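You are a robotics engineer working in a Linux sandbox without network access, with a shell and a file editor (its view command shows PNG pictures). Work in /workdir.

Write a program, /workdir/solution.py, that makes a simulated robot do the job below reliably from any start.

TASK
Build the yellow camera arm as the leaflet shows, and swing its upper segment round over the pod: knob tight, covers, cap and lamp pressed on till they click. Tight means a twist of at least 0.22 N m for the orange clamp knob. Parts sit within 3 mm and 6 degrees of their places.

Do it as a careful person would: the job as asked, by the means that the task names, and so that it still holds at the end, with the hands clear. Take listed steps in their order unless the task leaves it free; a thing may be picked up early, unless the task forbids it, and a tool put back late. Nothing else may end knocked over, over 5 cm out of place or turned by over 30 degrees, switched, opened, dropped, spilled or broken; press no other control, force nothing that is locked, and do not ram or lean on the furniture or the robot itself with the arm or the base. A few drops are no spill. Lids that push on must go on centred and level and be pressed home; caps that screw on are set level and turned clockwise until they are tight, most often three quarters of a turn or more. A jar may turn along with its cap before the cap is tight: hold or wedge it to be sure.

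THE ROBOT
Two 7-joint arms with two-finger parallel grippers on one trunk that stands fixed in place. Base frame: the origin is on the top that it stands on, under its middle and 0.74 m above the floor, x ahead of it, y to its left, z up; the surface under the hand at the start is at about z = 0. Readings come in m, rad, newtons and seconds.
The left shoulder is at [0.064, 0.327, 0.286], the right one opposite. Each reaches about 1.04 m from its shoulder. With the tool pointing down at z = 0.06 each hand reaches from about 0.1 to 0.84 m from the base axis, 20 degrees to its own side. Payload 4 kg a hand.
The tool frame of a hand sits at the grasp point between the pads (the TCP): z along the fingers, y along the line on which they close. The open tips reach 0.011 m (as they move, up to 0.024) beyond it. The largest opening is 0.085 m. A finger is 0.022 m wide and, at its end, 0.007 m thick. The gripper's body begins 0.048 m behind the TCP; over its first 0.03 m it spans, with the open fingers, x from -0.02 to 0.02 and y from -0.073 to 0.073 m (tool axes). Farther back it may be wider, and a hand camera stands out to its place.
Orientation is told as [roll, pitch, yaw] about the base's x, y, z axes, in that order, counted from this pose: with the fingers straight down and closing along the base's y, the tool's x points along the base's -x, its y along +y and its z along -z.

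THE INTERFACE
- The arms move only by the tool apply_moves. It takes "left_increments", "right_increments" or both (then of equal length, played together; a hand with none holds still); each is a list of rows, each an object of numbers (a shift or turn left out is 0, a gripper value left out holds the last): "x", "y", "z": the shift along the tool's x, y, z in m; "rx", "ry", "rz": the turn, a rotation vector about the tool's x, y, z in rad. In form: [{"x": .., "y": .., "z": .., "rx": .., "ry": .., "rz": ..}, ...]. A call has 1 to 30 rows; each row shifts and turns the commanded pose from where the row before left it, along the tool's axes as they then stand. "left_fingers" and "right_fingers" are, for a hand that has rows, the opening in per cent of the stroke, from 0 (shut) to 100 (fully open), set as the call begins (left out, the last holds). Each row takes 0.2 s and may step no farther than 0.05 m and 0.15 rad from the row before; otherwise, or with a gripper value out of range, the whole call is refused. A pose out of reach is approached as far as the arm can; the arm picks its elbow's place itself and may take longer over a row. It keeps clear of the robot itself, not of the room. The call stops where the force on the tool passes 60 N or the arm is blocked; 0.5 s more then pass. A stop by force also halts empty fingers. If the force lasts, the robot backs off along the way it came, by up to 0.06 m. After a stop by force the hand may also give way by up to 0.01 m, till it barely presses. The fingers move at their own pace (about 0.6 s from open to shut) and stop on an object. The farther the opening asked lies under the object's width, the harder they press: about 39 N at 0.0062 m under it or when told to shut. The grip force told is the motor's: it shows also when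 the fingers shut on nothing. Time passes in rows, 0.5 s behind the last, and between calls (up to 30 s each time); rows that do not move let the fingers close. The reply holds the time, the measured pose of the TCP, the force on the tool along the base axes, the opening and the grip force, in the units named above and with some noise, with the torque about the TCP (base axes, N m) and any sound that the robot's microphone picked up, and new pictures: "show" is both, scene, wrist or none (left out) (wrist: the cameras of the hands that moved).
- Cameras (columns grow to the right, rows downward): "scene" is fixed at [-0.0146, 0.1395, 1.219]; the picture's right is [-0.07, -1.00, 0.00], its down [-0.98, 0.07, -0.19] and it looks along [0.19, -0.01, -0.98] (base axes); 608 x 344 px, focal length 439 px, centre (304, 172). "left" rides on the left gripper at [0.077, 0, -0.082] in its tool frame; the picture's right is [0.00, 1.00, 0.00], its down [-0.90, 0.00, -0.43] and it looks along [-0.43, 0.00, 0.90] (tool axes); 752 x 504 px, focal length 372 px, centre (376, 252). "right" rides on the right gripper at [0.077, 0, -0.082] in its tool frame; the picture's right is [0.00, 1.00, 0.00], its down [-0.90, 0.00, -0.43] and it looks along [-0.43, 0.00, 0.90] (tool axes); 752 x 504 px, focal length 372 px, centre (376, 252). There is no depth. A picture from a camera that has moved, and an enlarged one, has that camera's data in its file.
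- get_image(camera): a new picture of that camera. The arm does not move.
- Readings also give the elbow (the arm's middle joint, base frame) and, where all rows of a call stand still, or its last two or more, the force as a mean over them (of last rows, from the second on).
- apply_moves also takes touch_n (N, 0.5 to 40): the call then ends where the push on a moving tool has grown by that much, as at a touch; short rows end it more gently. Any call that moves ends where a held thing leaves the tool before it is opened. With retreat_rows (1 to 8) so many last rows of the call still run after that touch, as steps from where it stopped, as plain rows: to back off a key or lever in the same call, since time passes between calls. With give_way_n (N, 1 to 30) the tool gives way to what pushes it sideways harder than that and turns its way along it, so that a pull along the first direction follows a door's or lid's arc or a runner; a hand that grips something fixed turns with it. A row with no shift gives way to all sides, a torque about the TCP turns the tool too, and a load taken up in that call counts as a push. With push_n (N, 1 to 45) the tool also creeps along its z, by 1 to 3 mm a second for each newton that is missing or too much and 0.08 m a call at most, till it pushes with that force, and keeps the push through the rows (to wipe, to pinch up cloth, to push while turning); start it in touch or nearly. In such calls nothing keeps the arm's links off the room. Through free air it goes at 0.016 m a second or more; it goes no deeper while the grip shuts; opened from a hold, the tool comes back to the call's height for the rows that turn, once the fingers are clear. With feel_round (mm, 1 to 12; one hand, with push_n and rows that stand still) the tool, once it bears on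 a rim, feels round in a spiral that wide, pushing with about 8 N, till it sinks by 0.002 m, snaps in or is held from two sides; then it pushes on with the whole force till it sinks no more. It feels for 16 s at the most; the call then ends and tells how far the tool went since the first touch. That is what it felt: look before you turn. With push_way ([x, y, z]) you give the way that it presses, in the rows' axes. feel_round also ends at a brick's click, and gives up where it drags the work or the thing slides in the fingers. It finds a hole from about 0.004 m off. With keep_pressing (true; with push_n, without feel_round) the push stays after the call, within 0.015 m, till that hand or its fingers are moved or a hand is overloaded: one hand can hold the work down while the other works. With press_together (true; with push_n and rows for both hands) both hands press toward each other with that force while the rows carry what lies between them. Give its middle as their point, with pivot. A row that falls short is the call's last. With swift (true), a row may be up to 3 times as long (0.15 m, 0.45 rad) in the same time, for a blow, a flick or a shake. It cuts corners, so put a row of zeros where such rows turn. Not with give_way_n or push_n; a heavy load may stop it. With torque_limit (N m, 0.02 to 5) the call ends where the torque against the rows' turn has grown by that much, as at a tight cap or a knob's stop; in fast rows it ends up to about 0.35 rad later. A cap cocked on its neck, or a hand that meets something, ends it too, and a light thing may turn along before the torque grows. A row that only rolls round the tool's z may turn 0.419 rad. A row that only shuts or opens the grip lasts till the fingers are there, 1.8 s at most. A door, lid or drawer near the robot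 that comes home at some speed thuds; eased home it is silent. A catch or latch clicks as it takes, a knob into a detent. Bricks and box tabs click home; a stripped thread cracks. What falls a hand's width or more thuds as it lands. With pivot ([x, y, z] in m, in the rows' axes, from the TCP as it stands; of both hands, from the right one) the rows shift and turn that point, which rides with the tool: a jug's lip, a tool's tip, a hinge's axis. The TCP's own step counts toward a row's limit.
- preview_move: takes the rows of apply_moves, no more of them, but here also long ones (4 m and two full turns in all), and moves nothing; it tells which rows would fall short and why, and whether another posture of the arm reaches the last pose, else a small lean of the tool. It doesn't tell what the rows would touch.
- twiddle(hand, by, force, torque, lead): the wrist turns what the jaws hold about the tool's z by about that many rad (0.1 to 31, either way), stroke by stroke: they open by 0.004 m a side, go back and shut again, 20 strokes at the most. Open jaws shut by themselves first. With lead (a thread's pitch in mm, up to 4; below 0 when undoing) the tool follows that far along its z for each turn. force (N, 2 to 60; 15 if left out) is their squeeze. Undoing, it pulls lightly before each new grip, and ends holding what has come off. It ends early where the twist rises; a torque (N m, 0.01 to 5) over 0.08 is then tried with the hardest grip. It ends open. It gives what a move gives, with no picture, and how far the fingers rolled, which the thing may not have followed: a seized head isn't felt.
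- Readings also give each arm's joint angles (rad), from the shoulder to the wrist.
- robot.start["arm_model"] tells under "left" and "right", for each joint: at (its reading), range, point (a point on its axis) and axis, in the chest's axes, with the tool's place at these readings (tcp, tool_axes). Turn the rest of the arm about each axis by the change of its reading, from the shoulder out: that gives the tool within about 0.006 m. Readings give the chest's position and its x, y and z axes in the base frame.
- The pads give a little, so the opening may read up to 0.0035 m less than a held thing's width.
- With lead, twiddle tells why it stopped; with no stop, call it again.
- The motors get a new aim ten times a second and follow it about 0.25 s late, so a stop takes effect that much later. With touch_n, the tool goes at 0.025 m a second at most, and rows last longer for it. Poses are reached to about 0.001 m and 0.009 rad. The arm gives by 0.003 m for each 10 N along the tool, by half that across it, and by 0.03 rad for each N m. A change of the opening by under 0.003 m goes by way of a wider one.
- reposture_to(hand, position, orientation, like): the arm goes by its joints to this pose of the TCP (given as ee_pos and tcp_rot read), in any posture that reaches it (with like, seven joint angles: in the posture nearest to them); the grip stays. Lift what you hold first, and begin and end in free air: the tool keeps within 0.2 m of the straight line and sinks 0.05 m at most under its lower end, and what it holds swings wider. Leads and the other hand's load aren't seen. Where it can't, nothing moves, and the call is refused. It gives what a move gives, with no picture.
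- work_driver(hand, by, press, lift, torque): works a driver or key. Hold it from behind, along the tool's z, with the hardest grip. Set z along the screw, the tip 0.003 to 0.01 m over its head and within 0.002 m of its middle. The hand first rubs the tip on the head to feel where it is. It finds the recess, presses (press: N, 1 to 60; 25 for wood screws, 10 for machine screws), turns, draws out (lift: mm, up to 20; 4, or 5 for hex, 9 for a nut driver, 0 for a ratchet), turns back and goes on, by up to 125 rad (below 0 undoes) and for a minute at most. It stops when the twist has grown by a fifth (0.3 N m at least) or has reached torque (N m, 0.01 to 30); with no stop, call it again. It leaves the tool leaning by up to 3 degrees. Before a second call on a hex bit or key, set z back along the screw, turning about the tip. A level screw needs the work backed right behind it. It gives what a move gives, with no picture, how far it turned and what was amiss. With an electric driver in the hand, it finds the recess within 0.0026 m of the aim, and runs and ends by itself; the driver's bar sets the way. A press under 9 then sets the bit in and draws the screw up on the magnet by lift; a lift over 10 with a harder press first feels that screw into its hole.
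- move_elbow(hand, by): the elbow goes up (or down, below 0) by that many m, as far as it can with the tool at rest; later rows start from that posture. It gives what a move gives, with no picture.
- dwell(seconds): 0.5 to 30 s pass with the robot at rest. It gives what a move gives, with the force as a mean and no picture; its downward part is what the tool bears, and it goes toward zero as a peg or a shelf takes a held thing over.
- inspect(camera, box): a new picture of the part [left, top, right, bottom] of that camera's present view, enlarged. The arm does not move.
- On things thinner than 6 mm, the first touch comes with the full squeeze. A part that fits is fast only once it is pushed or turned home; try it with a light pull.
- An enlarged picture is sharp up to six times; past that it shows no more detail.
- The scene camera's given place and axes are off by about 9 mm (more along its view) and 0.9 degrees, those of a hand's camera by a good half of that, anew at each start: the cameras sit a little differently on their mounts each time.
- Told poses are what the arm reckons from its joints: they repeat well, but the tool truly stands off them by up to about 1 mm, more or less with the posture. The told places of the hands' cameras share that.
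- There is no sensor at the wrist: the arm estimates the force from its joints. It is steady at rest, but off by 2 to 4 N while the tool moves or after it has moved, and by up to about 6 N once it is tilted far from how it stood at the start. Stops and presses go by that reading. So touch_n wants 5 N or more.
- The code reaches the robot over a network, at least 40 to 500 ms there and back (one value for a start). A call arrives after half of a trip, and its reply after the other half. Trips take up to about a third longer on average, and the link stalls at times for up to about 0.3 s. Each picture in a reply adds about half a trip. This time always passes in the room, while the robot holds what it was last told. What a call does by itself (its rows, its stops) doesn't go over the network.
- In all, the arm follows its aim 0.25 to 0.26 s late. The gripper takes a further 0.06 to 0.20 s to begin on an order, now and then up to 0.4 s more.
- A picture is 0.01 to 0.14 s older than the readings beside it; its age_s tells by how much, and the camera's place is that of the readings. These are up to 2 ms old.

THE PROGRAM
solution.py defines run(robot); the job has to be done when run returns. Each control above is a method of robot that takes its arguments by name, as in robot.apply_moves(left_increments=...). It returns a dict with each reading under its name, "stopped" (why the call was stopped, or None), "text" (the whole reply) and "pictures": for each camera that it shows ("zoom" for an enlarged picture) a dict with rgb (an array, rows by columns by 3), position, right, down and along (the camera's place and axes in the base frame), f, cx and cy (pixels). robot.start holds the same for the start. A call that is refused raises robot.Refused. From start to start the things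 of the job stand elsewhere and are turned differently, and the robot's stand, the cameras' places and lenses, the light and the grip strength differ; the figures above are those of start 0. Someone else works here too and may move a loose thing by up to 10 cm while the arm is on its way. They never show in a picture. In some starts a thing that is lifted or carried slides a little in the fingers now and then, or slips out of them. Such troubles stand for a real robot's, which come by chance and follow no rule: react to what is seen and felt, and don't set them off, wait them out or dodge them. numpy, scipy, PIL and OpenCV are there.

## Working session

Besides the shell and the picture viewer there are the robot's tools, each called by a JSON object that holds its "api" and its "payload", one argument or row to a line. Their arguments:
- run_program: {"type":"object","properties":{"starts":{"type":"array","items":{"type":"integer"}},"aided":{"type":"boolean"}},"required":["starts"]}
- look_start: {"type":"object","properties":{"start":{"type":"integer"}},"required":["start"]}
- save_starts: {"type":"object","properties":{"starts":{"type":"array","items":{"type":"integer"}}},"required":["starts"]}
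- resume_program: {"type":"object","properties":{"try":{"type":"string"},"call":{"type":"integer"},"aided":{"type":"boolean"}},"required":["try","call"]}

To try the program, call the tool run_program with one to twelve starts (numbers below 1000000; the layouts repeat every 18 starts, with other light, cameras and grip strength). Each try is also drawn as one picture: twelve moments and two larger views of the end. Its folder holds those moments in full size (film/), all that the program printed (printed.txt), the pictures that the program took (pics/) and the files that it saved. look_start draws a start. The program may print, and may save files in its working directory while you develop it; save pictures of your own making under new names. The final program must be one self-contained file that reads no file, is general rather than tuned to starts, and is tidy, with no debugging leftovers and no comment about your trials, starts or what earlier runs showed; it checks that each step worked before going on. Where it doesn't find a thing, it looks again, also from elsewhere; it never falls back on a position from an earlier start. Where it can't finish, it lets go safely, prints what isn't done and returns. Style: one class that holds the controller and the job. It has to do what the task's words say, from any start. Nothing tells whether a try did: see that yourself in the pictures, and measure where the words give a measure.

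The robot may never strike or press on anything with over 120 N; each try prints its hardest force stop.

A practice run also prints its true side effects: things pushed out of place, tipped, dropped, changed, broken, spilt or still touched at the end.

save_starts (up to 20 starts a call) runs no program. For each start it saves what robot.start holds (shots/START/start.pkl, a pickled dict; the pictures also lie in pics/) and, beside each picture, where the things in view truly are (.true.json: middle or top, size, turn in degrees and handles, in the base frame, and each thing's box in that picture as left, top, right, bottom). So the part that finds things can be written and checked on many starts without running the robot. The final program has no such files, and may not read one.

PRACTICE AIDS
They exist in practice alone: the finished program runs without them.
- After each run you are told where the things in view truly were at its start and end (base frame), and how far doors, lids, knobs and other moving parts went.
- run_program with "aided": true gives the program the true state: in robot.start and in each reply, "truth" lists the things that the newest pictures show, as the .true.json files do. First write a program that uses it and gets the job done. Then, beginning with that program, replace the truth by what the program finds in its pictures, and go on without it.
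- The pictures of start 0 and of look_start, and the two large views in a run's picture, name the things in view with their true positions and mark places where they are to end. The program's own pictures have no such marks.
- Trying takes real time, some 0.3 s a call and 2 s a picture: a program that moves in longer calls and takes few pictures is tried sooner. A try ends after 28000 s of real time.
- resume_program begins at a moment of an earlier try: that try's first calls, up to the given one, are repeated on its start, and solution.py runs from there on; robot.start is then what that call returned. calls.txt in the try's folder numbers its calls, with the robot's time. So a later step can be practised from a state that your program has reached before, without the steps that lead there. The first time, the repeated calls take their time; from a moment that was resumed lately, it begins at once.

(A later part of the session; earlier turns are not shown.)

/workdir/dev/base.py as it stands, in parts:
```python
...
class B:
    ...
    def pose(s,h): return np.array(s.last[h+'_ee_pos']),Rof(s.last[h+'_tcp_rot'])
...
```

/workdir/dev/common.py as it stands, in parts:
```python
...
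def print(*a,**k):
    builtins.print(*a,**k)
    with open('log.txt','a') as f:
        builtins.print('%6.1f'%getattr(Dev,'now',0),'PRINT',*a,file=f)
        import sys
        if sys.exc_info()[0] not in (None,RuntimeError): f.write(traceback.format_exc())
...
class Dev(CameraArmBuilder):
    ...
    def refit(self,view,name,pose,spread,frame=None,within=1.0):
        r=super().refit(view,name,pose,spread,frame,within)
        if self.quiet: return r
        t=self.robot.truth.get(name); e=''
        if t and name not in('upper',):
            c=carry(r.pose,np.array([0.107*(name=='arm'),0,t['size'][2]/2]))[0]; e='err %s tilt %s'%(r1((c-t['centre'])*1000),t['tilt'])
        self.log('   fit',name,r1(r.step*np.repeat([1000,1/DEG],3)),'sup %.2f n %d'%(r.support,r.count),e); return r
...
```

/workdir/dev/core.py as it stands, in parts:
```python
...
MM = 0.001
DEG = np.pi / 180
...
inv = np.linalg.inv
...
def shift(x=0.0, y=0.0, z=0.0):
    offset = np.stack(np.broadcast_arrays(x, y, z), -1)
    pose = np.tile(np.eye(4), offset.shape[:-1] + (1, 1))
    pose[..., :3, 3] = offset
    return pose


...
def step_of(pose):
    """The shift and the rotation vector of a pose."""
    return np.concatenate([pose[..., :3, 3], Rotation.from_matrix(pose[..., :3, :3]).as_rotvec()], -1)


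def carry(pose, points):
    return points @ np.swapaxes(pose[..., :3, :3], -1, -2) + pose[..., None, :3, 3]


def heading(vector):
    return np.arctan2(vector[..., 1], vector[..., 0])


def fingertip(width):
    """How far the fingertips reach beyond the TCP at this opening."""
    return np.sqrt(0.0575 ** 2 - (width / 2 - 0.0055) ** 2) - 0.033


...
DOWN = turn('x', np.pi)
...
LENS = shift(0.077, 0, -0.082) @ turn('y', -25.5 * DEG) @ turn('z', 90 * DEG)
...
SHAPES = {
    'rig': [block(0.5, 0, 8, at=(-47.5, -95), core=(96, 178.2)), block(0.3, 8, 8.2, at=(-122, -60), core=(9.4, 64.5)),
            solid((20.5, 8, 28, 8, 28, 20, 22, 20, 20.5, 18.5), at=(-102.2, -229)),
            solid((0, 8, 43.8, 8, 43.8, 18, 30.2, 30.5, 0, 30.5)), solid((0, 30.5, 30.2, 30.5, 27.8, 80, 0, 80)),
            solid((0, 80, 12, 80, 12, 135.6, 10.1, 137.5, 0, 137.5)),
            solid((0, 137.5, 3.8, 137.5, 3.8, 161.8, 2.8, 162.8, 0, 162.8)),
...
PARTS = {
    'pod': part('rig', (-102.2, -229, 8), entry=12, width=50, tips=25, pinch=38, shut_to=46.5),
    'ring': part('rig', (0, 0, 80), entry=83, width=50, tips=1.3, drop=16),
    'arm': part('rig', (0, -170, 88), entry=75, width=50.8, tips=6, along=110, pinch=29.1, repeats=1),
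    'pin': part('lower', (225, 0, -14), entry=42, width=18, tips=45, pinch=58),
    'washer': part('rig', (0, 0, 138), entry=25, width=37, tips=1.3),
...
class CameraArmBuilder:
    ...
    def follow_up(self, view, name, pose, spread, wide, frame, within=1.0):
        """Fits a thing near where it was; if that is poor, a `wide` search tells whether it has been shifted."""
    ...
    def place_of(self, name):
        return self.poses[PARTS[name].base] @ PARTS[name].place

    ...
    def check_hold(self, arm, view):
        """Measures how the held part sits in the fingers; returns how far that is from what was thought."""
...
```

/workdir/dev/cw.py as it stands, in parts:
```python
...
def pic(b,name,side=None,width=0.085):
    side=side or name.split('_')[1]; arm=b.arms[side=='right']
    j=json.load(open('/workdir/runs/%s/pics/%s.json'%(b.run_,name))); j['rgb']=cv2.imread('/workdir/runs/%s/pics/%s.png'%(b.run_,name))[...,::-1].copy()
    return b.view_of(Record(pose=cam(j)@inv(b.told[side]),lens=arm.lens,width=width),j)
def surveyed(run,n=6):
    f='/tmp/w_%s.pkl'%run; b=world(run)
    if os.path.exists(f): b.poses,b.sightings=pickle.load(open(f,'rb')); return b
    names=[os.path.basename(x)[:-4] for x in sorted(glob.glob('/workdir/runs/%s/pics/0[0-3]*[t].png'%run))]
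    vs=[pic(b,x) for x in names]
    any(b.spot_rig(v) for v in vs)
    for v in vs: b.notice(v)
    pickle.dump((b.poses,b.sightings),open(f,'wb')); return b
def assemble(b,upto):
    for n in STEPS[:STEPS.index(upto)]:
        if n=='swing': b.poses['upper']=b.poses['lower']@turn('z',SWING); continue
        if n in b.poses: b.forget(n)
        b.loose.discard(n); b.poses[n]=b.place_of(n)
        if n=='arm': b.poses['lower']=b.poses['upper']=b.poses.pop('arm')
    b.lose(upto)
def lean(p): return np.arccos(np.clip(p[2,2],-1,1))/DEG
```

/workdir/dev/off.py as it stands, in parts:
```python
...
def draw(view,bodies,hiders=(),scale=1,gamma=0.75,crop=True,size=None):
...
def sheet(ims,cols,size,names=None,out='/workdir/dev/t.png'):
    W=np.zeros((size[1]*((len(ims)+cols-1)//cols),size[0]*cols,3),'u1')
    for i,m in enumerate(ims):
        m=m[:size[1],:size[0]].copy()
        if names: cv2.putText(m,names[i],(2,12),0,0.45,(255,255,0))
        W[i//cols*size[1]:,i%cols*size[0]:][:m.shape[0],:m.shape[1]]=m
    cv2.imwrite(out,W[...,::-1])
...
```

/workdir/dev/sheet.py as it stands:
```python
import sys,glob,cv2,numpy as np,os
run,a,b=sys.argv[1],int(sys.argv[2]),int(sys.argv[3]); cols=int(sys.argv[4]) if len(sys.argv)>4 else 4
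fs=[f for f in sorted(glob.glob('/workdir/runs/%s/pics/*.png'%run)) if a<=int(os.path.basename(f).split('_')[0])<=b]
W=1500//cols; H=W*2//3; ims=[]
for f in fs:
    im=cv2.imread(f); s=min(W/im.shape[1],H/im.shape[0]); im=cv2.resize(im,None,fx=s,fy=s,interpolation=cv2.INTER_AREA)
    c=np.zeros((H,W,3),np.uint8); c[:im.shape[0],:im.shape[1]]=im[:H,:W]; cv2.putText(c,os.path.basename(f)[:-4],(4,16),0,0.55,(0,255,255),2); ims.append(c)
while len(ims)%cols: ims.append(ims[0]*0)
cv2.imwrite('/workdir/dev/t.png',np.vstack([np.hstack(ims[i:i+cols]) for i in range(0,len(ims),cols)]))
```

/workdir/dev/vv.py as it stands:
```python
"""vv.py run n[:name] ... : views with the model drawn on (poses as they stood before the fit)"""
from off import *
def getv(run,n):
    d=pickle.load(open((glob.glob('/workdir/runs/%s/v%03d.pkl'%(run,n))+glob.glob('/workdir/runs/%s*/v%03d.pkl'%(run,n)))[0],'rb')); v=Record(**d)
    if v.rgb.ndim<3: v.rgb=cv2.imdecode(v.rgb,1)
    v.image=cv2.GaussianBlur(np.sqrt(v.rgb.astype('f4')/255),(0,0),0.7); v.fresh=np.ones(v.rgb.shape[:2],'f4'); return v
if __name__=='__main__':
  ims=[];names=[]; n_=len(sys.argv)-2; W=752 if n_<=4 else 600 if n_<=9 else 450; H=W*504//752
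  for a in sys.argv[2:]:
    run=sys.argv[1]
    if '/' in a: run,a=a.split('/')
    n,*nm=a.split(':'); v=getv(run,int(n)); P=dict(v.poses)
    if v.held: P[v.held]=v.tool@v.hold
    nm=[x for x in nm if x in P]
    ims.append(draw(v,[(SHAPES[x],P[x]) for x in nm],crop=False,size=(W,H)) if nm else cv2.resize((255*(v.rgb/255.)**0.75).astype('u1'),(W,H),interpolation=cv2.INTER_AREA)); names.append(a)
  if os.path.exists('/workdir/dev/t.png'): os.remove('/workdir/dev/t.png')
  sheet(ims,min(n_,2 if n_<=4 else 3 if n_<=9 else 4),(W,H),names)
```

View /workdir/dev/t.png

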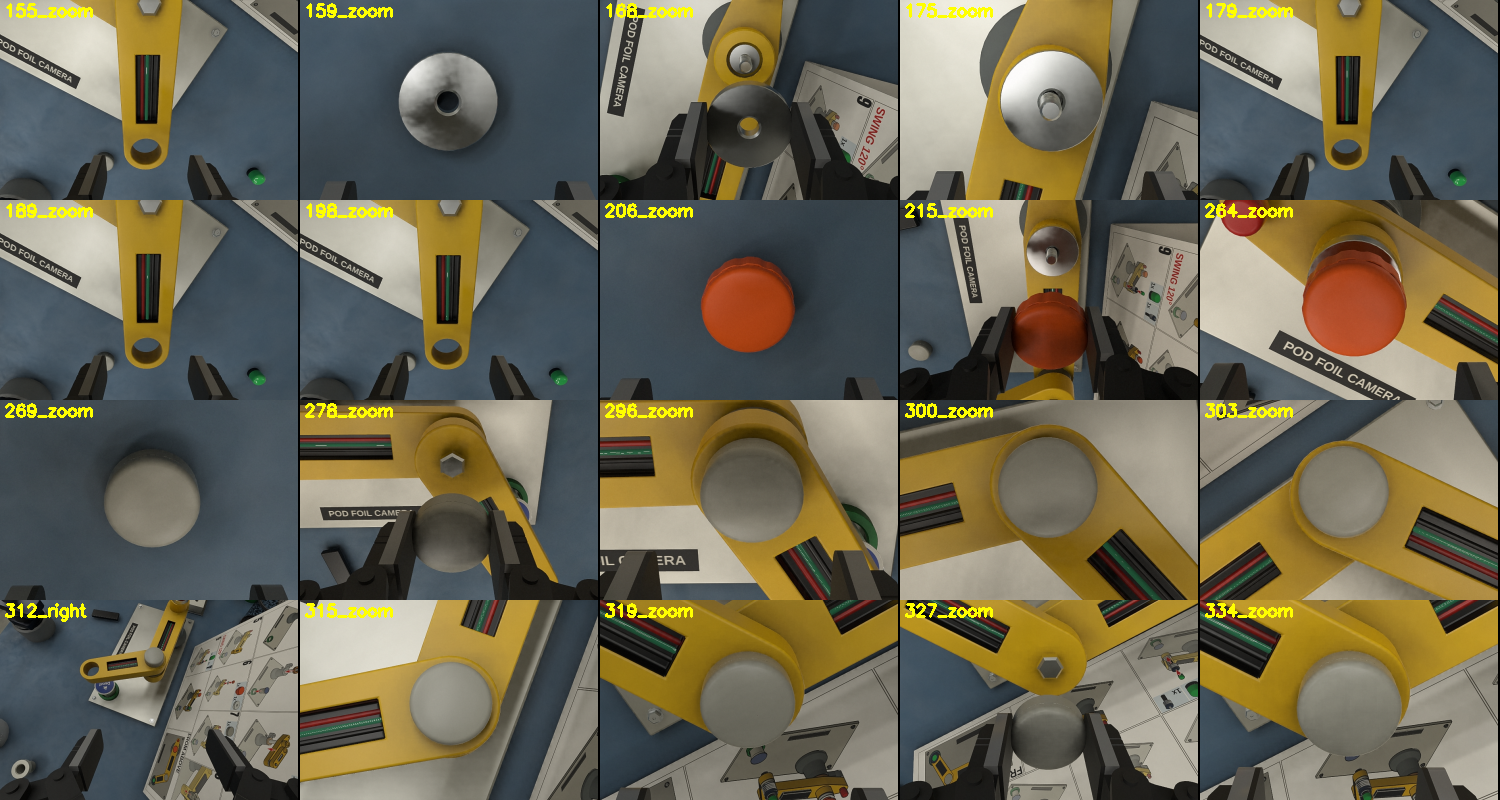

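```bash
cd /workdir/dev; cat > /tmp/t5.py <<'E'
import sys; sys.path.insert(0,'/workdir/dev')
from cw import *
b=surveyed('039_start218'); assemble(b,'cap'); U0=b.poses['upper']; post=shift(*b.poses['rig'][:3,3]); ims=[]
print('rig',b.poses['rig'][:3,3]*1000,heading(b.poses['rig'][:,0])/DEG,'pod',b.poses['pod'][:3,3]*1000)
for p,w in (('155',56),('179',56),('189',56),('198',56),('278',35),('296',46),('300',85),('303',85),('315',85),('327',35),('334',46),('338',56),('347',56),('357',56),('388',25),('398',56),('407',56),('444',39)):
    best=None
    for side in ('left','right'):
        v=pic(b,p+'_zoom',side,w*MM); f=b.refit(v,'upper',U0,(0.004,0.004,0,0,0,0.03))
        if best is None or f.support>best[0].support: best=f,side,v
    f,side,v=best; U=f.pose
    s='%s %s sup %.2f n %d elbow %s head %s ang %.1f'%(p,side,f.support,f.count,(U[:2,3]*1000).round(1),(carry(U,np.array([.118,0,0]))[0,:2]*1000).round(1),((heading(U[:,0])-heading(post[:,3]-U[:,3]))%(2*np.pi))/DEG)
    if p in ('296','300','303','315','334'):
        c=b.refit(v,'cap',U@PARTS['cap'].place,(0.003,0.003,0.002,0.05,0.05,0)); s+=' cap %s sup %.2f lean %.1f'%((c.pose[:3,3]*1000).round(1),c.support,lean(c.pose))
    if p in ('278','327'):
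        P=v.tool@shift(z=0.002+fingertip(0.036))@DOWN
        c=b.refit(v,'cap',P,(0.005,0.001,0.003,0,0.1,0),v.tool@shift(z=0.012)); s+=' hold %s sup %.2f tilt %.1f'%((step_of(DOWN@inv(v.tool)@c.pose)*np.repeat([1000,1/DEG],3)).round(1),c.support,lean(v.tool@DOWN))
        ims.append(draw(v,[(SHAPES['cap'],c.pose),(SHAPES['upper'],U)],crop=False,size=(752,504)))
    print(s)
sheet(ims,2,(752,504))
E
python3 /tmp/t5.py; sed -n '232,258p' ../runs/039_start218/calls.txt | tr '\n' ';'
```

```text
rig [399.87 120.43   0.  ] 0.022211159733340452 pod [ 297.76 -108.61    8.  ]
155 right sup 0.85 n 450 elbow [400.8 -50.1] head [ 298.4 -108.6] ang 119.4
179 right sup 0.82 n 443 elbow [400.9 -49.9] head [ 298.5 -108.5] ang 119.5
189 right sup 0.82 n 446 elbow [401.  -49.8] head [ 298.9 -108.9] ang 119.6
198 right sup 0.82 n 448 elbow [400.3 -49.7] head [ 297.7 -108. ] ang 119.5
278 left sup 0.59 n 369 elbow [398.4 -49.4] head [ 295.9 -107.9] ang 120.2 hold [  0.    0.  -23.5  -0.   -0.2  -0. ] sup 0.85 tilt 0.5
296 left sup 0.57 n 458 elbow [402.5 -49.8] head [ 301.1 -110.2] ang 119.9 cap [402.8 -49.8 147.8] sup 0.87 lean 1.8
300 left sup 0.77 n 353 elbow [402.8 -49.9] head [ 301.7 -110.8] ang 120.1 cap [402.8 -49.7 148.1] sup 0.87 lean 1.6
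303 left sup 0.76 n 453 elbow [402.6 -50.6] head [ 301.5 -111.5] ang 120.2 cap [402.7 -50.4 148.3] sup 0.89 lean 0.3
315 right sup 0.80 n 487 elbow [403.  -49.8] head [ 302.1 -111. ] ang 120.2 cap [403.2 -49.8 148.4] sup 0.84 lean 0.4
327 right sup 0.77 n 414 elbow [403.4 -50.1] head [ 302.5 -111.3] ang 120.1 hold [ -0.4  -0.  -26.1  -0.   -0.5  -0. ] sup 0.89 tilt 0.2
334 right sup 0.49 n 398 elbow [403.8 -50.2] head [ 303.2 -111.8] ang 120.2 cap [403.4 -49.9 148.1] sup 0.89 lean 1.9
338 right sup 0.77 n 443 elbow [403.6 -50.4] head [ 302.8 -111.7] ang 120.1
347 right sup 0.79 n 442 elbow [402.9 -50.4] head [ 301.2 -110.2] ang 119.4
357 right sup 0.81 n 445 elbow [402.6 -50.3] head [ 300.8 -109.9] ang 119.4
388 right sup 0.47 n 451 elbow [403.  -50.5] head [ 300.8 -109.5] ang 119.0
398 right sup 0.49 n 443 elbow [401.9 -50.8] head [ 300.1 -110.5] ang 119.8
407 right sup 0.50 n 445 elbow [401.8 -50.7] head [ 299.7 -109.9] ang 119.5
444 left sup 0.59 n 338 elbow [401.8 -50.3] head [ 299.9 -109.8] ang 119.6
232 591.1 s apply_moves;233 592.2 s dwell;234 592.4 s inspect;235 593.9 s apply_moves;236 595.9 s apply_moves;237 598.1 s apply_moves;238 600.4 s apply_moves;239 617.2 s apply_moves;240 628.1 s apply_moves;241 629.2 s apply_moves;242 630.8 s apply_moves;243 631.6 s apply_moves;244 632.9 s apply_moves;245 634.3 s apply_moves;246 636.1 s apply_moves;247 638.3 s apply_moves;248 639.5 s apply_moves;249 640.8 s apply_moves;250 641.9 s dwell;251 642.0 s inspect;252 643.3 s apply_moves;253 644.8 s apply_moves;254 645.9 s dwell;255 646.0 s inspect;256 647.6 s apply_moves;257 648.7 s dwell;258 648.8 s inspect;
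```

View /workdir/dev/t.png

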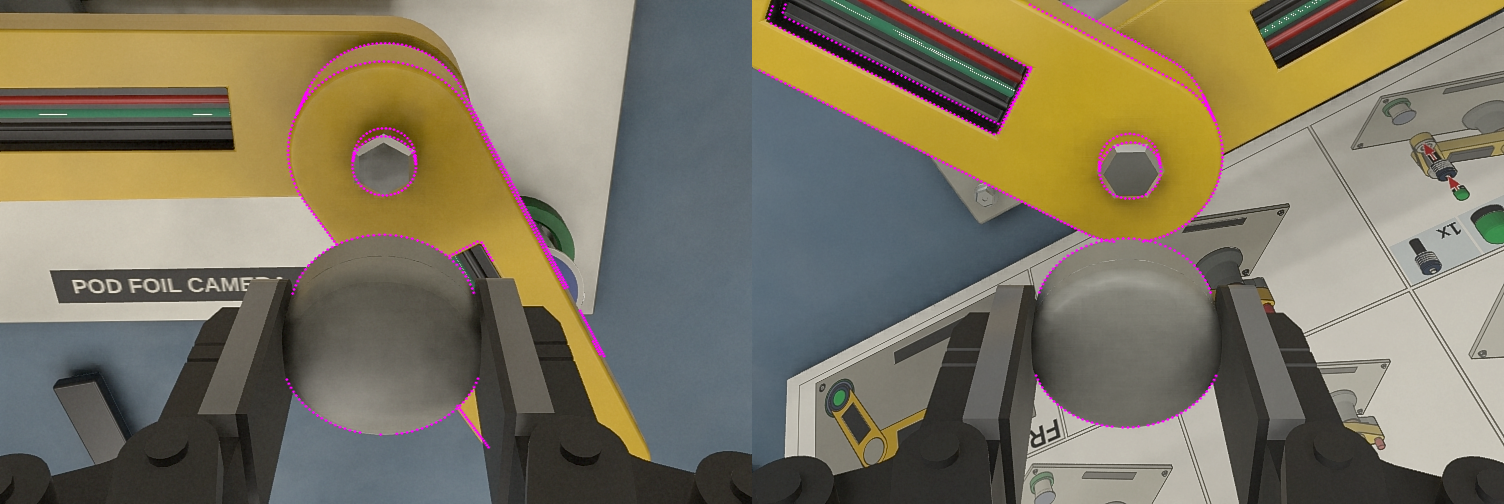

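```bash
cd /workdir/dev; cat > /tmp/t6.py <<'E'
import sys; sys.path.insert(0,'/workdir/dev')
from cw import *
b=surveyed('039_start218'); assemble(b,'cap'); U0=b.poses['upper']
v=pic(b,'198_zoom','right',0.056); b.poses['upper']=b.refit(v,'upper',U0,(0.003,0.003,0,0,0,0.03)).pose
print('upper',b.poses['upper'][:3,3]*1000,[a.lens_support for a in b.arms],[ (step_of(inv(LENS)@a.lens)*np.repeat([1000,1/DEG],3)).round(1) for a in b.arms])
arm=b.arms[0]; v=pic(b,'278_zoom','left',0.035); arm.pose=v.tool; arm.held='cap'; arm.width=0.035
arm.hold=shift(z=0.002+fingertip(0.036))@DOWN; print('nominal',arm.hold[:3,3]*1000)
print(b.check_hold(arm,v),arm.hold[:3,3]*1000,lean(arm.pose@arm.hold),'tool',arm.pose[:3,3]*1000,arm.pose[:3,0])
goal=b.place_of('cap'); mouth=goal@shift(z=0.006); before=b.poses['upper']
spread, wide = (0.002, 0.002, 0.0007, 0, 0, 0.003), (0.005, 0.005, 0, 0, 0, 0.015)
f=b.refit(v,'upper',before,spread,mouth,0.09); print(f.support,f.pose[:3,3]*1000)
f=b.follow_up(v,'upper',before,spread,wide,mouth,0.09); print(f.support,f.pose[:3,3]*1000)
for z in (-3,-2,-1,0,1,2,3):
    f=b.refit(v,'upper',shift(z=z*MM)@before,(0.003,0.003,0,0,0,0.02),mouth,0.09); print(z,'%.2f'%f.support,f.pose[:3,3]*1000)
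for p,s in (('296','left'),('327','right'),('334','right')):
    v=pic(b,p+'_zoom',s,0.046); print(p,v.tool[:3,3]*1000,v.tool[:3,0])
E
python3 /tmp/t6.py; grep -h "SEAT cap" ../runs/0[234]*/log.txt | awk '{print $4}' | sort -n | tr '\n' ' '; grep -h -A14 "===== cap" ../runs/041_start218/log.txt | cut -c1-170 | tail -8;  grep -h -A26 "===== cap" ../runs/041_start218/log.txt | cut -c1-170 | tail -12
```

```text
upper [400.26 -49.68  88.  ] [np.float32(0.70878875), np.float32(0.7371749)] [array([ 3.5,  3.2,  3.9,  0.1, -0. ,  0.3]), array([-4.5, -0.9, -4.4,  0.3, -0. , -0.1])]
nominal [ 0.    0.   25.12]
0.001455943697709849 [-0.15 -0.01 23.75] 0.45221499364532786 tool [381.1  -49.22 211.11] [ 1.   -0.01  0.  ]
0.77707833 [398.38 -49.45  88.14]
0.77707833 [398.38 -49.45  88.14]
-3 0.67 [397.92 -49.42  85.  ]
-2 0.67 [398.14 -49.38  86.  ]
-1 0.71 [398.27 -49.37  87.  ]
0 0.77 [398.36 -49.44  88.  ]
1 0.79 [398.52 -49.52  89.  ]
2 0.73 [398.69 -49.48  90.  ]
3 0.68 [398.81 -49.47  91.  ]
296 [398.22 -48.31 222.17] [ 1.   -0.01 -0.  ]
327 [416.38 -60.13 212.99] [-0.87  0.5  -0.  ]
334 [415.08 -60.32 206.52] [-0.87  0.5   0.  ]
0.5 0.6 0.8 0.8 1.0 1.0 1.1 1.1 1.2 1.3 1.3 1.3 1.4 1.4 1.5 1.5 1.7 1.7 1.7 1.8 1.8 1.9 2.0 2.1 2.3 2.3 2.6 2.8  566.5  #209 apply l increment=2 p [164.4, -102.2, 44.9] w49.6 g0 F [0.7, 1.3, -3.9]   
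 567.9  #210 apply l increment=4 touch_n=8.0 p [165.1, -102.1, 25.8] w49.6 g0 F [-0.4, 0.3, -2.6]   
 569.4  #211 apply l increment=1 fingers=0.0 p [165.1, -102.0, 25.6] w36.0 g30 F [-1.3, 0.0, -2.6]   
 570.8  #212 apply l increment=4 p [164.8, -101.5, 86.3] w36.0 g30 F [-1.8, 1.9, -1.4]   
 572.5  #213 apply l increment=4 p [165.2, -100.6, 206.3] w36.0 g29 F [-0.7, -0.5, -3.2]   
 574.3  #214 apply l increment=6 p [380.9, -49.7, 211.5] w35.7 g30 F [-2.4, 0.0, -2.2]   
 575.4 VIEW 29 left zoom 1.7
 575.4    fit cap [-0.8, 0.0, -0.4, -0.0, 0.2, 0.0] sup 0.80 n 109 err [-0.3, 0.4, -0.6] tilt 0
 575.4    fit upper [-1.5, -0.3, 0.3, 0.0, 0.0, -0.0] sup 0.78 n 366 
 577.1  #217 apply l increment=4 p [401.0, -50.4, 183.4] w35.7 g30 F [0.2, -0.6, -2.2]   
 578.9  #218 apply l increment=6 touch_n=10.0 p [400.9, -50.3, 173.2] w35.7 g30 F [-1.6, 2.0, 6.3]   
 578.9 SEAT cap 1.7 [0.2, -0.4, 1.7] tilt 0
 581.2  #219 apply l increment=8 push_n=13.0 p [401.2, -50.1, 172.1] w35.7 g29 F [-4.0, 4.9, 14.1]   heard: snap
 583.5  #220 apply l increment=1 fingers=54.12 p [401.4, -49.9, 172.5] w45.9 g0 F [0.0, 1.6, -2.6]   
 585.2  #221 apply l increment=5 p [380.7, -49.6, 203.5] w45.9 g0 F [-0.5, 1.2, -2.2]   
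 586.3 VIEW 30 left zoom 2.7
 586.3    fit cap [1.0, -0.6, 1.4, 0.0, 0.0, 0.0] sup 0.89 n 142 err [-0.6, -0.0, 0.3] tilt 0
 586.3 ===== short #223
 586.3 PLAN short True [0.0, 0.0] lean 0 ('right', 0.8, 0.0)
 588.0  #224 apply r increment=1 fingers=47.06 p [-66.9, -705.6, 267.2] w40.5 g0 F [-0.7, 0.9, -0.5]   
```

```bash
cd /workdir/dev; for r in 214 219; do ls ../runs/039_start$r/pics/*.png | xargs -n1 basename | tr '\n' ' ' | sed 's/.png//g' | cut -c270-520; echo; done; python3 sheet.py 039_start214 290 345 5; cp t.png /tmp/a.png; python3 sheet.py 039_start219 315 375 5; python3 - <<'E'
import cv2,numpy as np
cv2.imwrite('/workdir/dev/t.png',np.vstack([cv2.imread('/tmp/a.png'),cv2.imread('/workdir/dev/t.png')]))
E
```

```text
zoom 260_zoom 267_zoom 277_zoom 283_zoom 288_zoom 297_right 301_zoom 305_zoom 313_zoom 319_zoom 324_zoom 330_zoom 338_zoom 344_zoom 350_zoom 358_zoom 365_zoom 369_zoom 378_zoom 384_zoom 389_zoom 397_zoom 403_zoom 

right 208_zoom 212_zoom 219_zoom 270_zoom 275_zoom 282_zoom 289_zoom 299_zoom 307_zoom 314_zoom 324_zoom 335_right 338_zoom 344_zoom 352_zoom 358_zoom 362_zoom 367_zoom 377_zoom 384_zoom 388_zoom 395_zoom 402_zoom 406_zoom 414_zoom 420_zoom 
```

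View /workdir/dev/t.png

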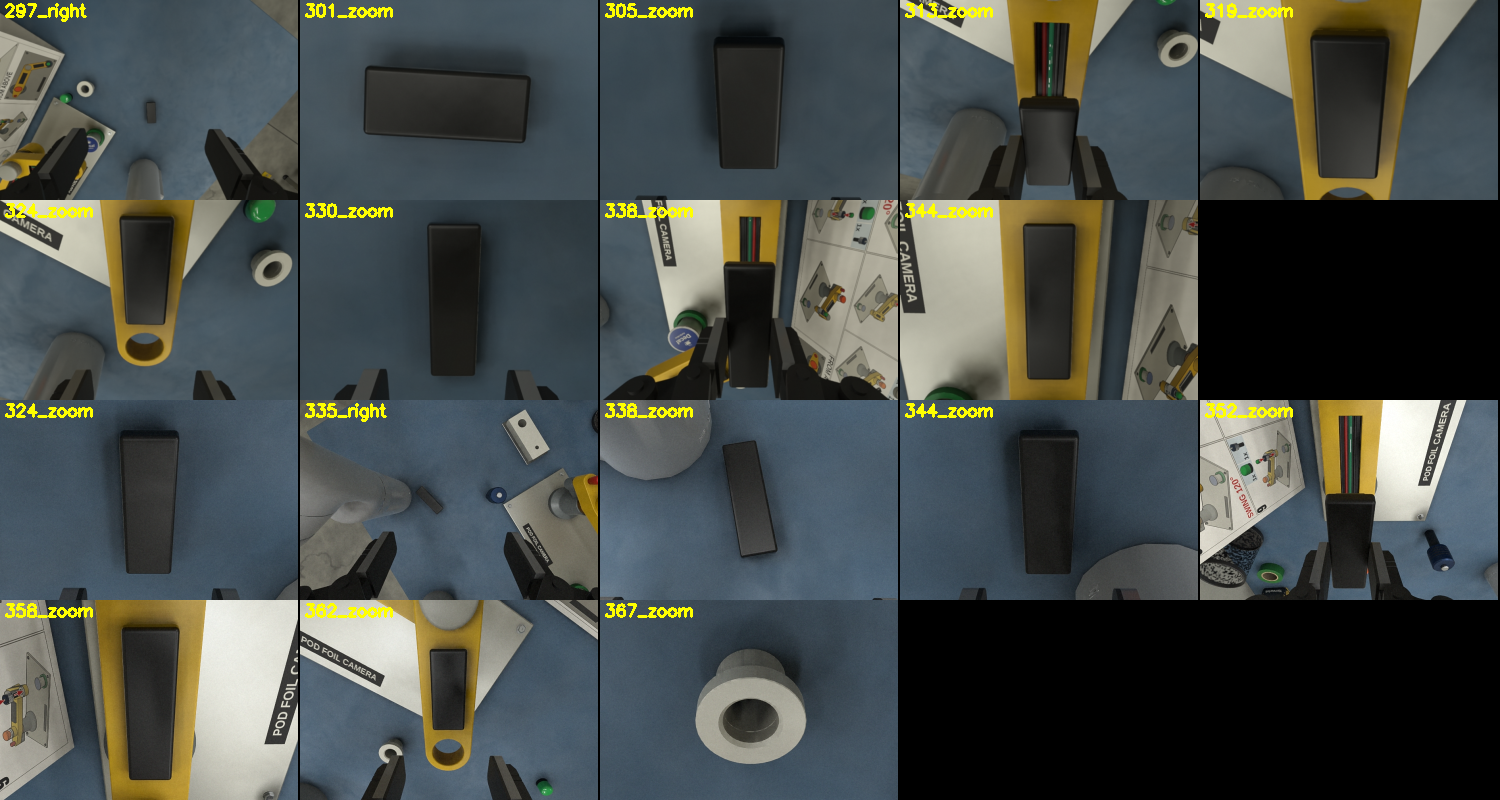

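```bash
cd /workdir/dev; wc -l src/*; cat src/10_head* src/20_shapes*
```

```text
   109 src/10_head.py
   108 src/20_shapes.py
   341 src/30_motion.py
   226 src/40_edges.py
   402 src/50_finding.py
   418 src/60_handling.py
   137 src/70_job.py
  1741 total
"""Builds the yellow camera arm of the leaflet with two arms and their hand cameras.

Poses are 4 x 4 matrices; shapes are written in mm and kept in m. The rig is the base plate with its
post: its frame stands on the bench under the post, x away from the label and y towards the lug.
"""
import functools
import itertools
from types import SimpleNamespace as Record

import cv2
import numpy as np
from scipy.fft import fft2, ifft2, next_fast_len
from scipy.optimize import minimize
from scipy.spatial.transform import Rotation

MM = 0.001
DEG = np.pi / 180
GRAIN = 0.2 * MM
inv = np.linalg.inv
norm = np.linalg.norm


def shift(x=0.0, y=0.0, z=0.0):
    offset = np.stack(np.broadcast_arrays(x, y, z), -1)
    pose = np.tile(np.eye(4), offset.shape[:-1] + (1, 1))
    pose[..., :3, 3] = offset
    return pose


def turn(axis, angle):
    i, j = {'x': (1, 2), 'y': (2, 0), 'z': (0, 1)}[axis]
    pose = np.tile(np.eye(4), np.shape(angle) + (1, 1))
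    pose[..., i, i] = pose[..., j, j] = np.cos(angle)
    pose[..., j, i] = np.sin(angle)
    pose[..., i, j] = -np.sin(angle)
    return pose


def motion(step):
    """The pose for a shift and a rotation vector."""
    step = np.asarray(step, float)
    pose = shift(*np.moveaxis(step[..., :3], -1, 0))
    pose[..., :3, :3] = Rotation.from_rotvec(step[..., 3:]).as_matrix()
    return pose


def step_of(pose):
    """The shift and the rotation vector of a pose."""
    return np.concatenate([pose[..., :3, 3], Rotation.from_matrix(pose[..., :3, :3]).as_rotvec()], -1)


def carry(pose, points):
    return points @ np.swapaxes(pose[..., :3, :3], -1, -2) + pose[..., None, :3, 3]


def heading(vector):
    return np.arctan2(vector[..., 1], vector[..., 0])


def fingertip(width):
    """How far the fingertips reach beyond the TCP at this opening."""
    return np.sqrt(0.0575 ** 2 - (width / 2 - 0.0055) ** 2) - 0.033


def solid(profile, at=(0, 0), core=(0, 0), taper=0.0, hollow=False):
    """A profile of (radius, height) pairs, anticlockwise, swept round a rectangle of half sides `core`.

    Along x the radius grows by `taper` for each unit of length. A hollow solid is cut out of those before it.
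    """
    profile = np.reshape(profile, (-1, 2)) * MM
    (radius, high), low = profile.max(0), profile[:, 1].min()
    section = np.zeros((int((high - low) / GRAIN) + 2, int(radius / GRAIN) + 3), np.uint8)
    cv2.fillPoly(section, [np.round((profile - (0, low)) / GRAIN).astype(int)], 1)
    return Record(profile=profile, at=np.array([*at, 0]) * MM, core=np.array(core) * MM, taper=taper, hollow=hollow,
                  radius=radius, low=low, high=high, section=section > 0)


def block(radius, low, high, bore=0, **where):
    return solid((bore, low, radius, low, radius, high, bore, high), **where)


DOWN = turn('x', np.pi)
FULLY_OPEN = 0.085
LENS = shift(0.077, 0, -0.082) @ turn('y', -25.5 * DEG) @ turn('z', 90 * DEG)

# Balls (x, y, z, radius) round the gripper: those of a finger count from its tip's inner edge.
FINGER_BALLS = MM * np.array([
    (7.5, 3.5, -3.5, 3.5), (2.5, 3.5, -3.5, 3.5), (4.5, 7, -12, 7), (4.5, 7, -21, 7), (4.5, 7, -31, 7),
    (5, 16, -42, 9), (13, 8, -45, 7), (7, 26, -51, 9), (7, 26, -64, 11)])
HAND_BALLS = MM * np.array([
    (0, 0, -69, 21), (0, 28, -72, 22), (0, -28, -72, 22), (0, 55, -76, 19), (0, -55, -76, 19),
    (0, 0, -112, 43), (0, 0, -150, 49), (84, 0, -100, 23), (55, 0, -115, 22), (60, 25, -155, 30),
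    (60, -25, -155, 30), (-40, 0, -102, 26)])
# Boxes that hide things from the hand camera: two corners, counted from a fingertip's inner edge.
GRIPPER_BOXES = MM * np.array([((-12, -0.5, -39), (12, 8, 1)), ((-9, 0, -45), (9, 15, -4)),
                               ((-20, -4, -120), (20, 35, -37)), ((-20, -50, -120), (20, 60, -56))])
RAY_STEPS = MM * np.concatenate([[1, 2], np.arange(3.5, 40, 2.5), np.arange(42, 130, 6)])
# Balls along the arm: from joint, to joint, share of the way, radius with a margin.
LINK_BALLS = np.array([
    (1, 3, 0.45, 0.065), (1, 3, 0.62, 0.065), (1, 3, 0.8, 0.07), (3, 5, 0, 0.09), (3, 5, 0.25, 0.07),
    (3, 5, 0.5, 0.06), (3, 5, 0.75, 0.065), (5, 7, 0, 0.075), (5, 7, 0.18, 0.062), (5, 7, 0.35, 0.055)])
# How far each joint swings the hand, and the scatter and the range of a trip's way points.
JOINT_WEIGHTS = np.array([1, 1.3, 1, 1, 0.5, 0.6, 0.25])
TRAVEL_SCATTER = np.array([0.3, 0.35, 0, 0.35, 0.3, 0.35, 1])
TRAVEL_RANGE = np.array([(-2.8, -0.4, -1, 0.6, -2, 0.4, -2.7), (2.8, 1.3, 1, 2.35, 2, 1.9, 2.7)])
# The robot's camera mast as rods: one end, other end, radius.
MAST = (((0, 0, 0), (0, 0, 0.045), 0.058), ((0, 0, 0), (0, 0, 0.12), 0.028),
        ((-0.125, 0, 0.1), (0.095, 0, 0.1), 0.027), ((0, 0, 0.1), (-0.19, 0, 0.78), 0.028),
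        ((-0.19, 0, 0.75), (-0.15, 0, 1.05), 0.07))

FINGER = [block(4.7, 0.15, 1.65, at=(0, 18.75), core=(6.3, 14.05)),
          block(4.7, 1.65, 6.75, at=(0, 18.75), core=(6.3, 14.05)),
          block(0.3, 6.75, 13.5, at=(0, 21.4), core=(7, 15))]

# The two segments of the yellow arm both count from the foot of its elbow, with x along the segment.
LOWER = [block(25.6, 0, 27.8, at=(85, 0), core=(85, 0)),
         block(20.3, 0, 27.8, at=(197.5, 0), core=(27.5, 0), taper=-0.19),
         block(20.6, 27.8, 49.6, at=(170, 0)), block(22.5, 27.8, 37), block(12.2, -1, 51, at=(170, 0), hollow=True),
         block(4.3, -1, 29, at=(225, 0), hollow=True), block(0.3, 20.5, 28, at=(85, 0), core=(40.15, 9.1), hollow=True)]
UPPER = [block(21.9, 37, 58.2, at=(59, 0), core=(59, 0), taper=-0.019), block(7.35, 58.2, 64),
         block(14.5, 36, 59, at=(118, 0), hollow=True), block(0.3, 51, 58.4, at=(60, 0), core=(28.1, 9.1), hollow=True)]
SHAPES = {
    'rig': [block(0.5, 0, 8, at=(-47.5, -95), core=(96, 178.2)), block(0.3, 8, 8.2, at=(-122, -60), core=(9.4, 64.5)),
            solid((20.5, 8, 28, 8, 28, 20, 22, 20, 20.5, 18.5), at=(-102.2, -229)),
            solid((0, 8, 43.8, 8, 43.8, 18, 30.2, 30.5, 0, 30.5)), solid((0, 30.5, 30.2, 30.5, 27.8, 80, 0, 80)),
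            solid((0, 80, 12, 80, 12, 135.6, 10.1, 137.5, 0, 137.5)),
            solid((0, 137.5, 3.8, 137.5, 3.8, 161.8, 2.8, 162.8, 0, 162.8)),
            solid((4.3, 64.5, 15, 64.5, 15, 87.3, 5.8, 87.3, 4.3, 85.8), at=(0, 55)),
            block(0.5, 65, 80, at=(0, 36), core=(10.5, 10.5))],
    'holder': [block(0.5, 0, 4, core=(67.5, 33.5)), block(0.5, 4, 26, core=(61.5, 25.5)),
               block(11, 6, 27, at=(-34, 0), hollow=True), block(5, 6, 27, at=(41, 0), hollow=True)],
    'arm': LOWER + UPPER, 'lower': LOWER, 'upper': UPPER,
    'pod': [solid((0, 0, 18.4, 0, 21.2, 36.5, 23.2, 37, 23.2, 43.2, 25.4, 43.2, 25.4, 44.6, 0, 44.6)),
            block(22.7, 44.6, 44.8)],
    'ring': [solid((12.6, 0, 25.85, 0, 25.85, 7.7, 13.5, 7.7, 12.6, 6.8))],
    'washer': [solid((4.4, 0, 19.85, 0, 19.85, 7.7, 5.3, 7.7, 4.4, 6.8))],
    'pin': [solid((0, 0, 2.5, 0, 3.8, 2.5, 3.8, 42, 7.5, 42, 7.5, 46.5, 9, 48.5,
                   9, 61, 8.6, 62.5, 7.5, 63.6, 6, 64, 0, 64))],
    'knob': [block(12.1, 0, 10), block(19.85, 10, 19.8),
             solid((0, 19.8, 19.4, 19.8, 19.4, 22.3, 18.85, 24.5, 17.3, 26.2, 15.2, 26.8, 0, 26.8))],
    'cap': [solid((0, 7, 9.3, 7, 9.3, 0, 18, 0, 18, 11, 17.6, 12.7, 16.4, 13.9, 14.8, 14.4, 0, 14.4))],
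    'short': [block(0.5, 0, 5.2, core=(26.9, 7.8)), block(1.5, 5.2, 12.3, core=(29, 11.3))],
    'long': [block(0.5, 0, 5.2, core=(38.9, 7.8)), block(1.5, 5.2, 12.3, core=(41, 11.3))],
    'sleeve': [solid((10.3, 0, 13.9, 0, 13.9, 22, 20.05, 22, 20.05, 29.6, 11.8, 29.6, 10.3, 28.1))],
    'camera': [block(10, 0, 46), solid((0, 46, 17.5, 46, 19.05, 47.5, 19.05, 79.7, 17.1, 81.7, 0, 81.7)),
               solid((0, 81.7, 6.05, 81.7, 6.05, 86.7, 5.05, 87.7, 0, 87.7))],
    'lamp': [block(12, 0, 7.5), solid((0, 7.5, 12, 7.5, 12, 20, 11.3, 23, 9.3, 25.1, 6.6, 25.9, 0, 25.9))],
}
# For each colour the ranges of hue, saturation and value, and the least share of a thing that has it.
COLOURS = {name: Record(ranges=np.reshape(figures[:6], (3, 2)).T, share=figures[6]) for names, figures in (
    ('mat', (195, 225, 0.095, 0.27, 0.2, 1, 1)), ('rig holder washer sleeve', (-60, 300, 0, 0.09, 0.55, 2, 0.7)),
    ('cap', (-60, 300, 0, 0.09, 0.5, 0.92, 0.85)), ('short long', (-60, 300, 0, 0.09, 0.15, 0.68, 0.7)),
    ('ring', (30, 43, 0.25, 1, 0.3, 2, 0.5)), ('arm', (43, 58, 0.22, 1, 0.3, 2, 0.5)),
    ('pin', (-15, 10, 0.2, 1, 0.3, 2, 0.28)), ('knob', (11, 29, 0.25, 1, 0.3, 2, 0.5)),
    ('lamp', (125, 165, 0.18, 1, 0.3, 2, 0.45)), ('pod', (220, 240, 0.25, 1, 0.3, 2, 0.25)),
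    ('camera', (205, 222, 0.255, 0.6, 0.2, 0.8, 0.3))) for name in names.split()}
WHITE_BALANCE = np.array([0.99, 1, 1.03], 'f4')
# The angles from upright at which things rest on the bench, and those at which they may after a fall.
LEANS = {'pin': (84,), 'camera': (0, 90)}
TUMBLES = {'pod': (81, 180), 'knob': (52, 87, 180), 'cap': (91, 180), 'short': (180,), 'long': (180,),
           'sleeve': (74, 180), 'lamp': (93, 180), 'ring': (90,), 'washer': (90,)}
DISCS = ('ring', 'washer')
# A flat part that is let go on its edge at this angle tips over the right way up.
TIPPING = dict.fromkeys((*DISCS, 'cap', 'short', 'long'), (70,))
# The doubt about the six motions of the yellow arm, and of a small part, that has come to rest askew.
ARM_ASKEW = np.array([0.002, 0.002, 0.005, 0.06, 0.03, 0.01])
PART_ASKEW = np.array([0.003, 0.003, 0.004, 0.1, 0.1, 0.1])
# The corners of the mat in front of the leaflet, less a margin, in the rig's frame.
MAT = np.array([(-0.45, -0.68), (0.03, 0.48)])
# Spots round the rig to look at, and a grid over the bench beside and behind the leaflet's front.
SURVEY = np.array([(0, 0.27, 0), (-0.25, 0.25, 0), (-0.22, -0.1, 0), (-0.25, -0.45, 0), (0, -0.5, 0)])
CELL = 0.004
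REAR = np.stack(np.meshgrid(np.arange(-0.1, 0.3, CELL), np.arange(-0.9, 0.7, CELL), 0, indexing='ij'), -1)[:, :, 0]
DECKS = ('rig', 'lower', 'upper')


def part(base, place, entry, width, tips, along=0, pinch=None, repeats=24, proud=0, drop=0, shut_to=0):
    """Where a part goes on its base and how it is held, from figures in mm.

    `entry` is the height above its place at which it starts to engage. The pads close across `width` with
    their tips at the height `tips`, or round the height `pinch` when the part lies on its side. `repeats`
    tells in how many turns about its axis it fits. It stands `proud` of its place till it is pressed or screwed
    home, or is let go `drop` above it. The fingers are told the opening `shut_to`, which spares a frail part.
    """
    return Record(base=base, place=shift(*np.array(place) * MM), entry=entry * MM, width=width * MM, tips=tips * MM,
                  along=along * MM, pinch=(pinch or tips + 4) * MM, proud=proud * MM, drop=drop * MM,
                  shut_to=shut_to * MM, oblong=repeats < 3, turns=turn('z', np.arange(repeats) * 2 * np.pi / repeats))


PARTS = {
    'pod': part('rig', (-102.2, -229, 8), entry=12, width=50, tips=25, pinch=38, shut_to=46.5),
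    'ring': part('rig', (0, 0, 80), entry=83, width=50, tips=1.3, drop=16),
    'arm': part('rig', (0, -170, 88), entry=75, width=50.8, tips=6, along=110, pinch=29.1, repeats=1),
    'pin': part('lower', (225, 0, -14), entry=42, width=18, tips=45, pinch=58),
    'washer': part('rig', (0, 0, 138), entry=25, width=37, tips=1.3),
    'knob': part('rig', (0, 0, 146), entry=17, width=39, tips=9, pinch=16, proud=8),
    'cap': part('upper', (0, 0, 58.2), entry=6, width=36, tips=2, pinch=7, proud=1.5),
    'short': part('upper', (60, 0, 53), entry=5, width=26, tips=6.6, repeats=2, proud=1.5),
    'long': part('lower', (85, 0, 22.7), entry=5, width=26, tips=6.6, repeats=2, proud=1.5),
    'sleeve': part('upper', (118, 0, 36.2), entry=22, width=39, tips=23.3, pinch=26),
    'camera': part('sleeve', (0, 0, -16.2), entry=46, width=38, tips=55, pinch=64),
    'lamp': part('camera', (0, 0, 81.7), entry=6, width=24, tips=5, pinch=14, proud=1.5),
}
PARTS['arm'].place = PARTS['arm'].place @ turn('z', 90 * DEG)
# The leaflet's order; the swing is checked once more before the knob clamps the yellow arm.
STEPS = tuple('pod ring arm pin swing washer swing knob cap short long sleeve camera lamp'.split())
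CLICKING = ('cap', 'short', 'long', 'lamp')
# Where fingertips press on a part: along it, its height there, and their opening.
PRESS_SPOTS = {name: MM * np.array(spot) for name, spot in dict(
    arm=(172, 49.6, 22), cap=(0, 14.4, 6), short=(0, 12.3, 3), long=(0, 12.3, 3), lamp=(0, 25.9, 3)).items()}
BORE = 170 * MM
SWING = 120 * DEG
PITCH = 1.25 * MM
# Tilts of the hand: the last serves only to turn a part over, and the heavy yellow arm takes only the first three.
TILTS = np.array([0, 15, -15, 30, -30, 45, -40, 58]) * DEG
# In a tight spot the hand may come turned and rolled against a part, which the pads then bring into line.
SKEWS = sorted(((yaw * DEG, roll * DEG) for yaw in (0, 20, -20, 40, -40) for roll in (0, 13, -13)), key=norm)
```

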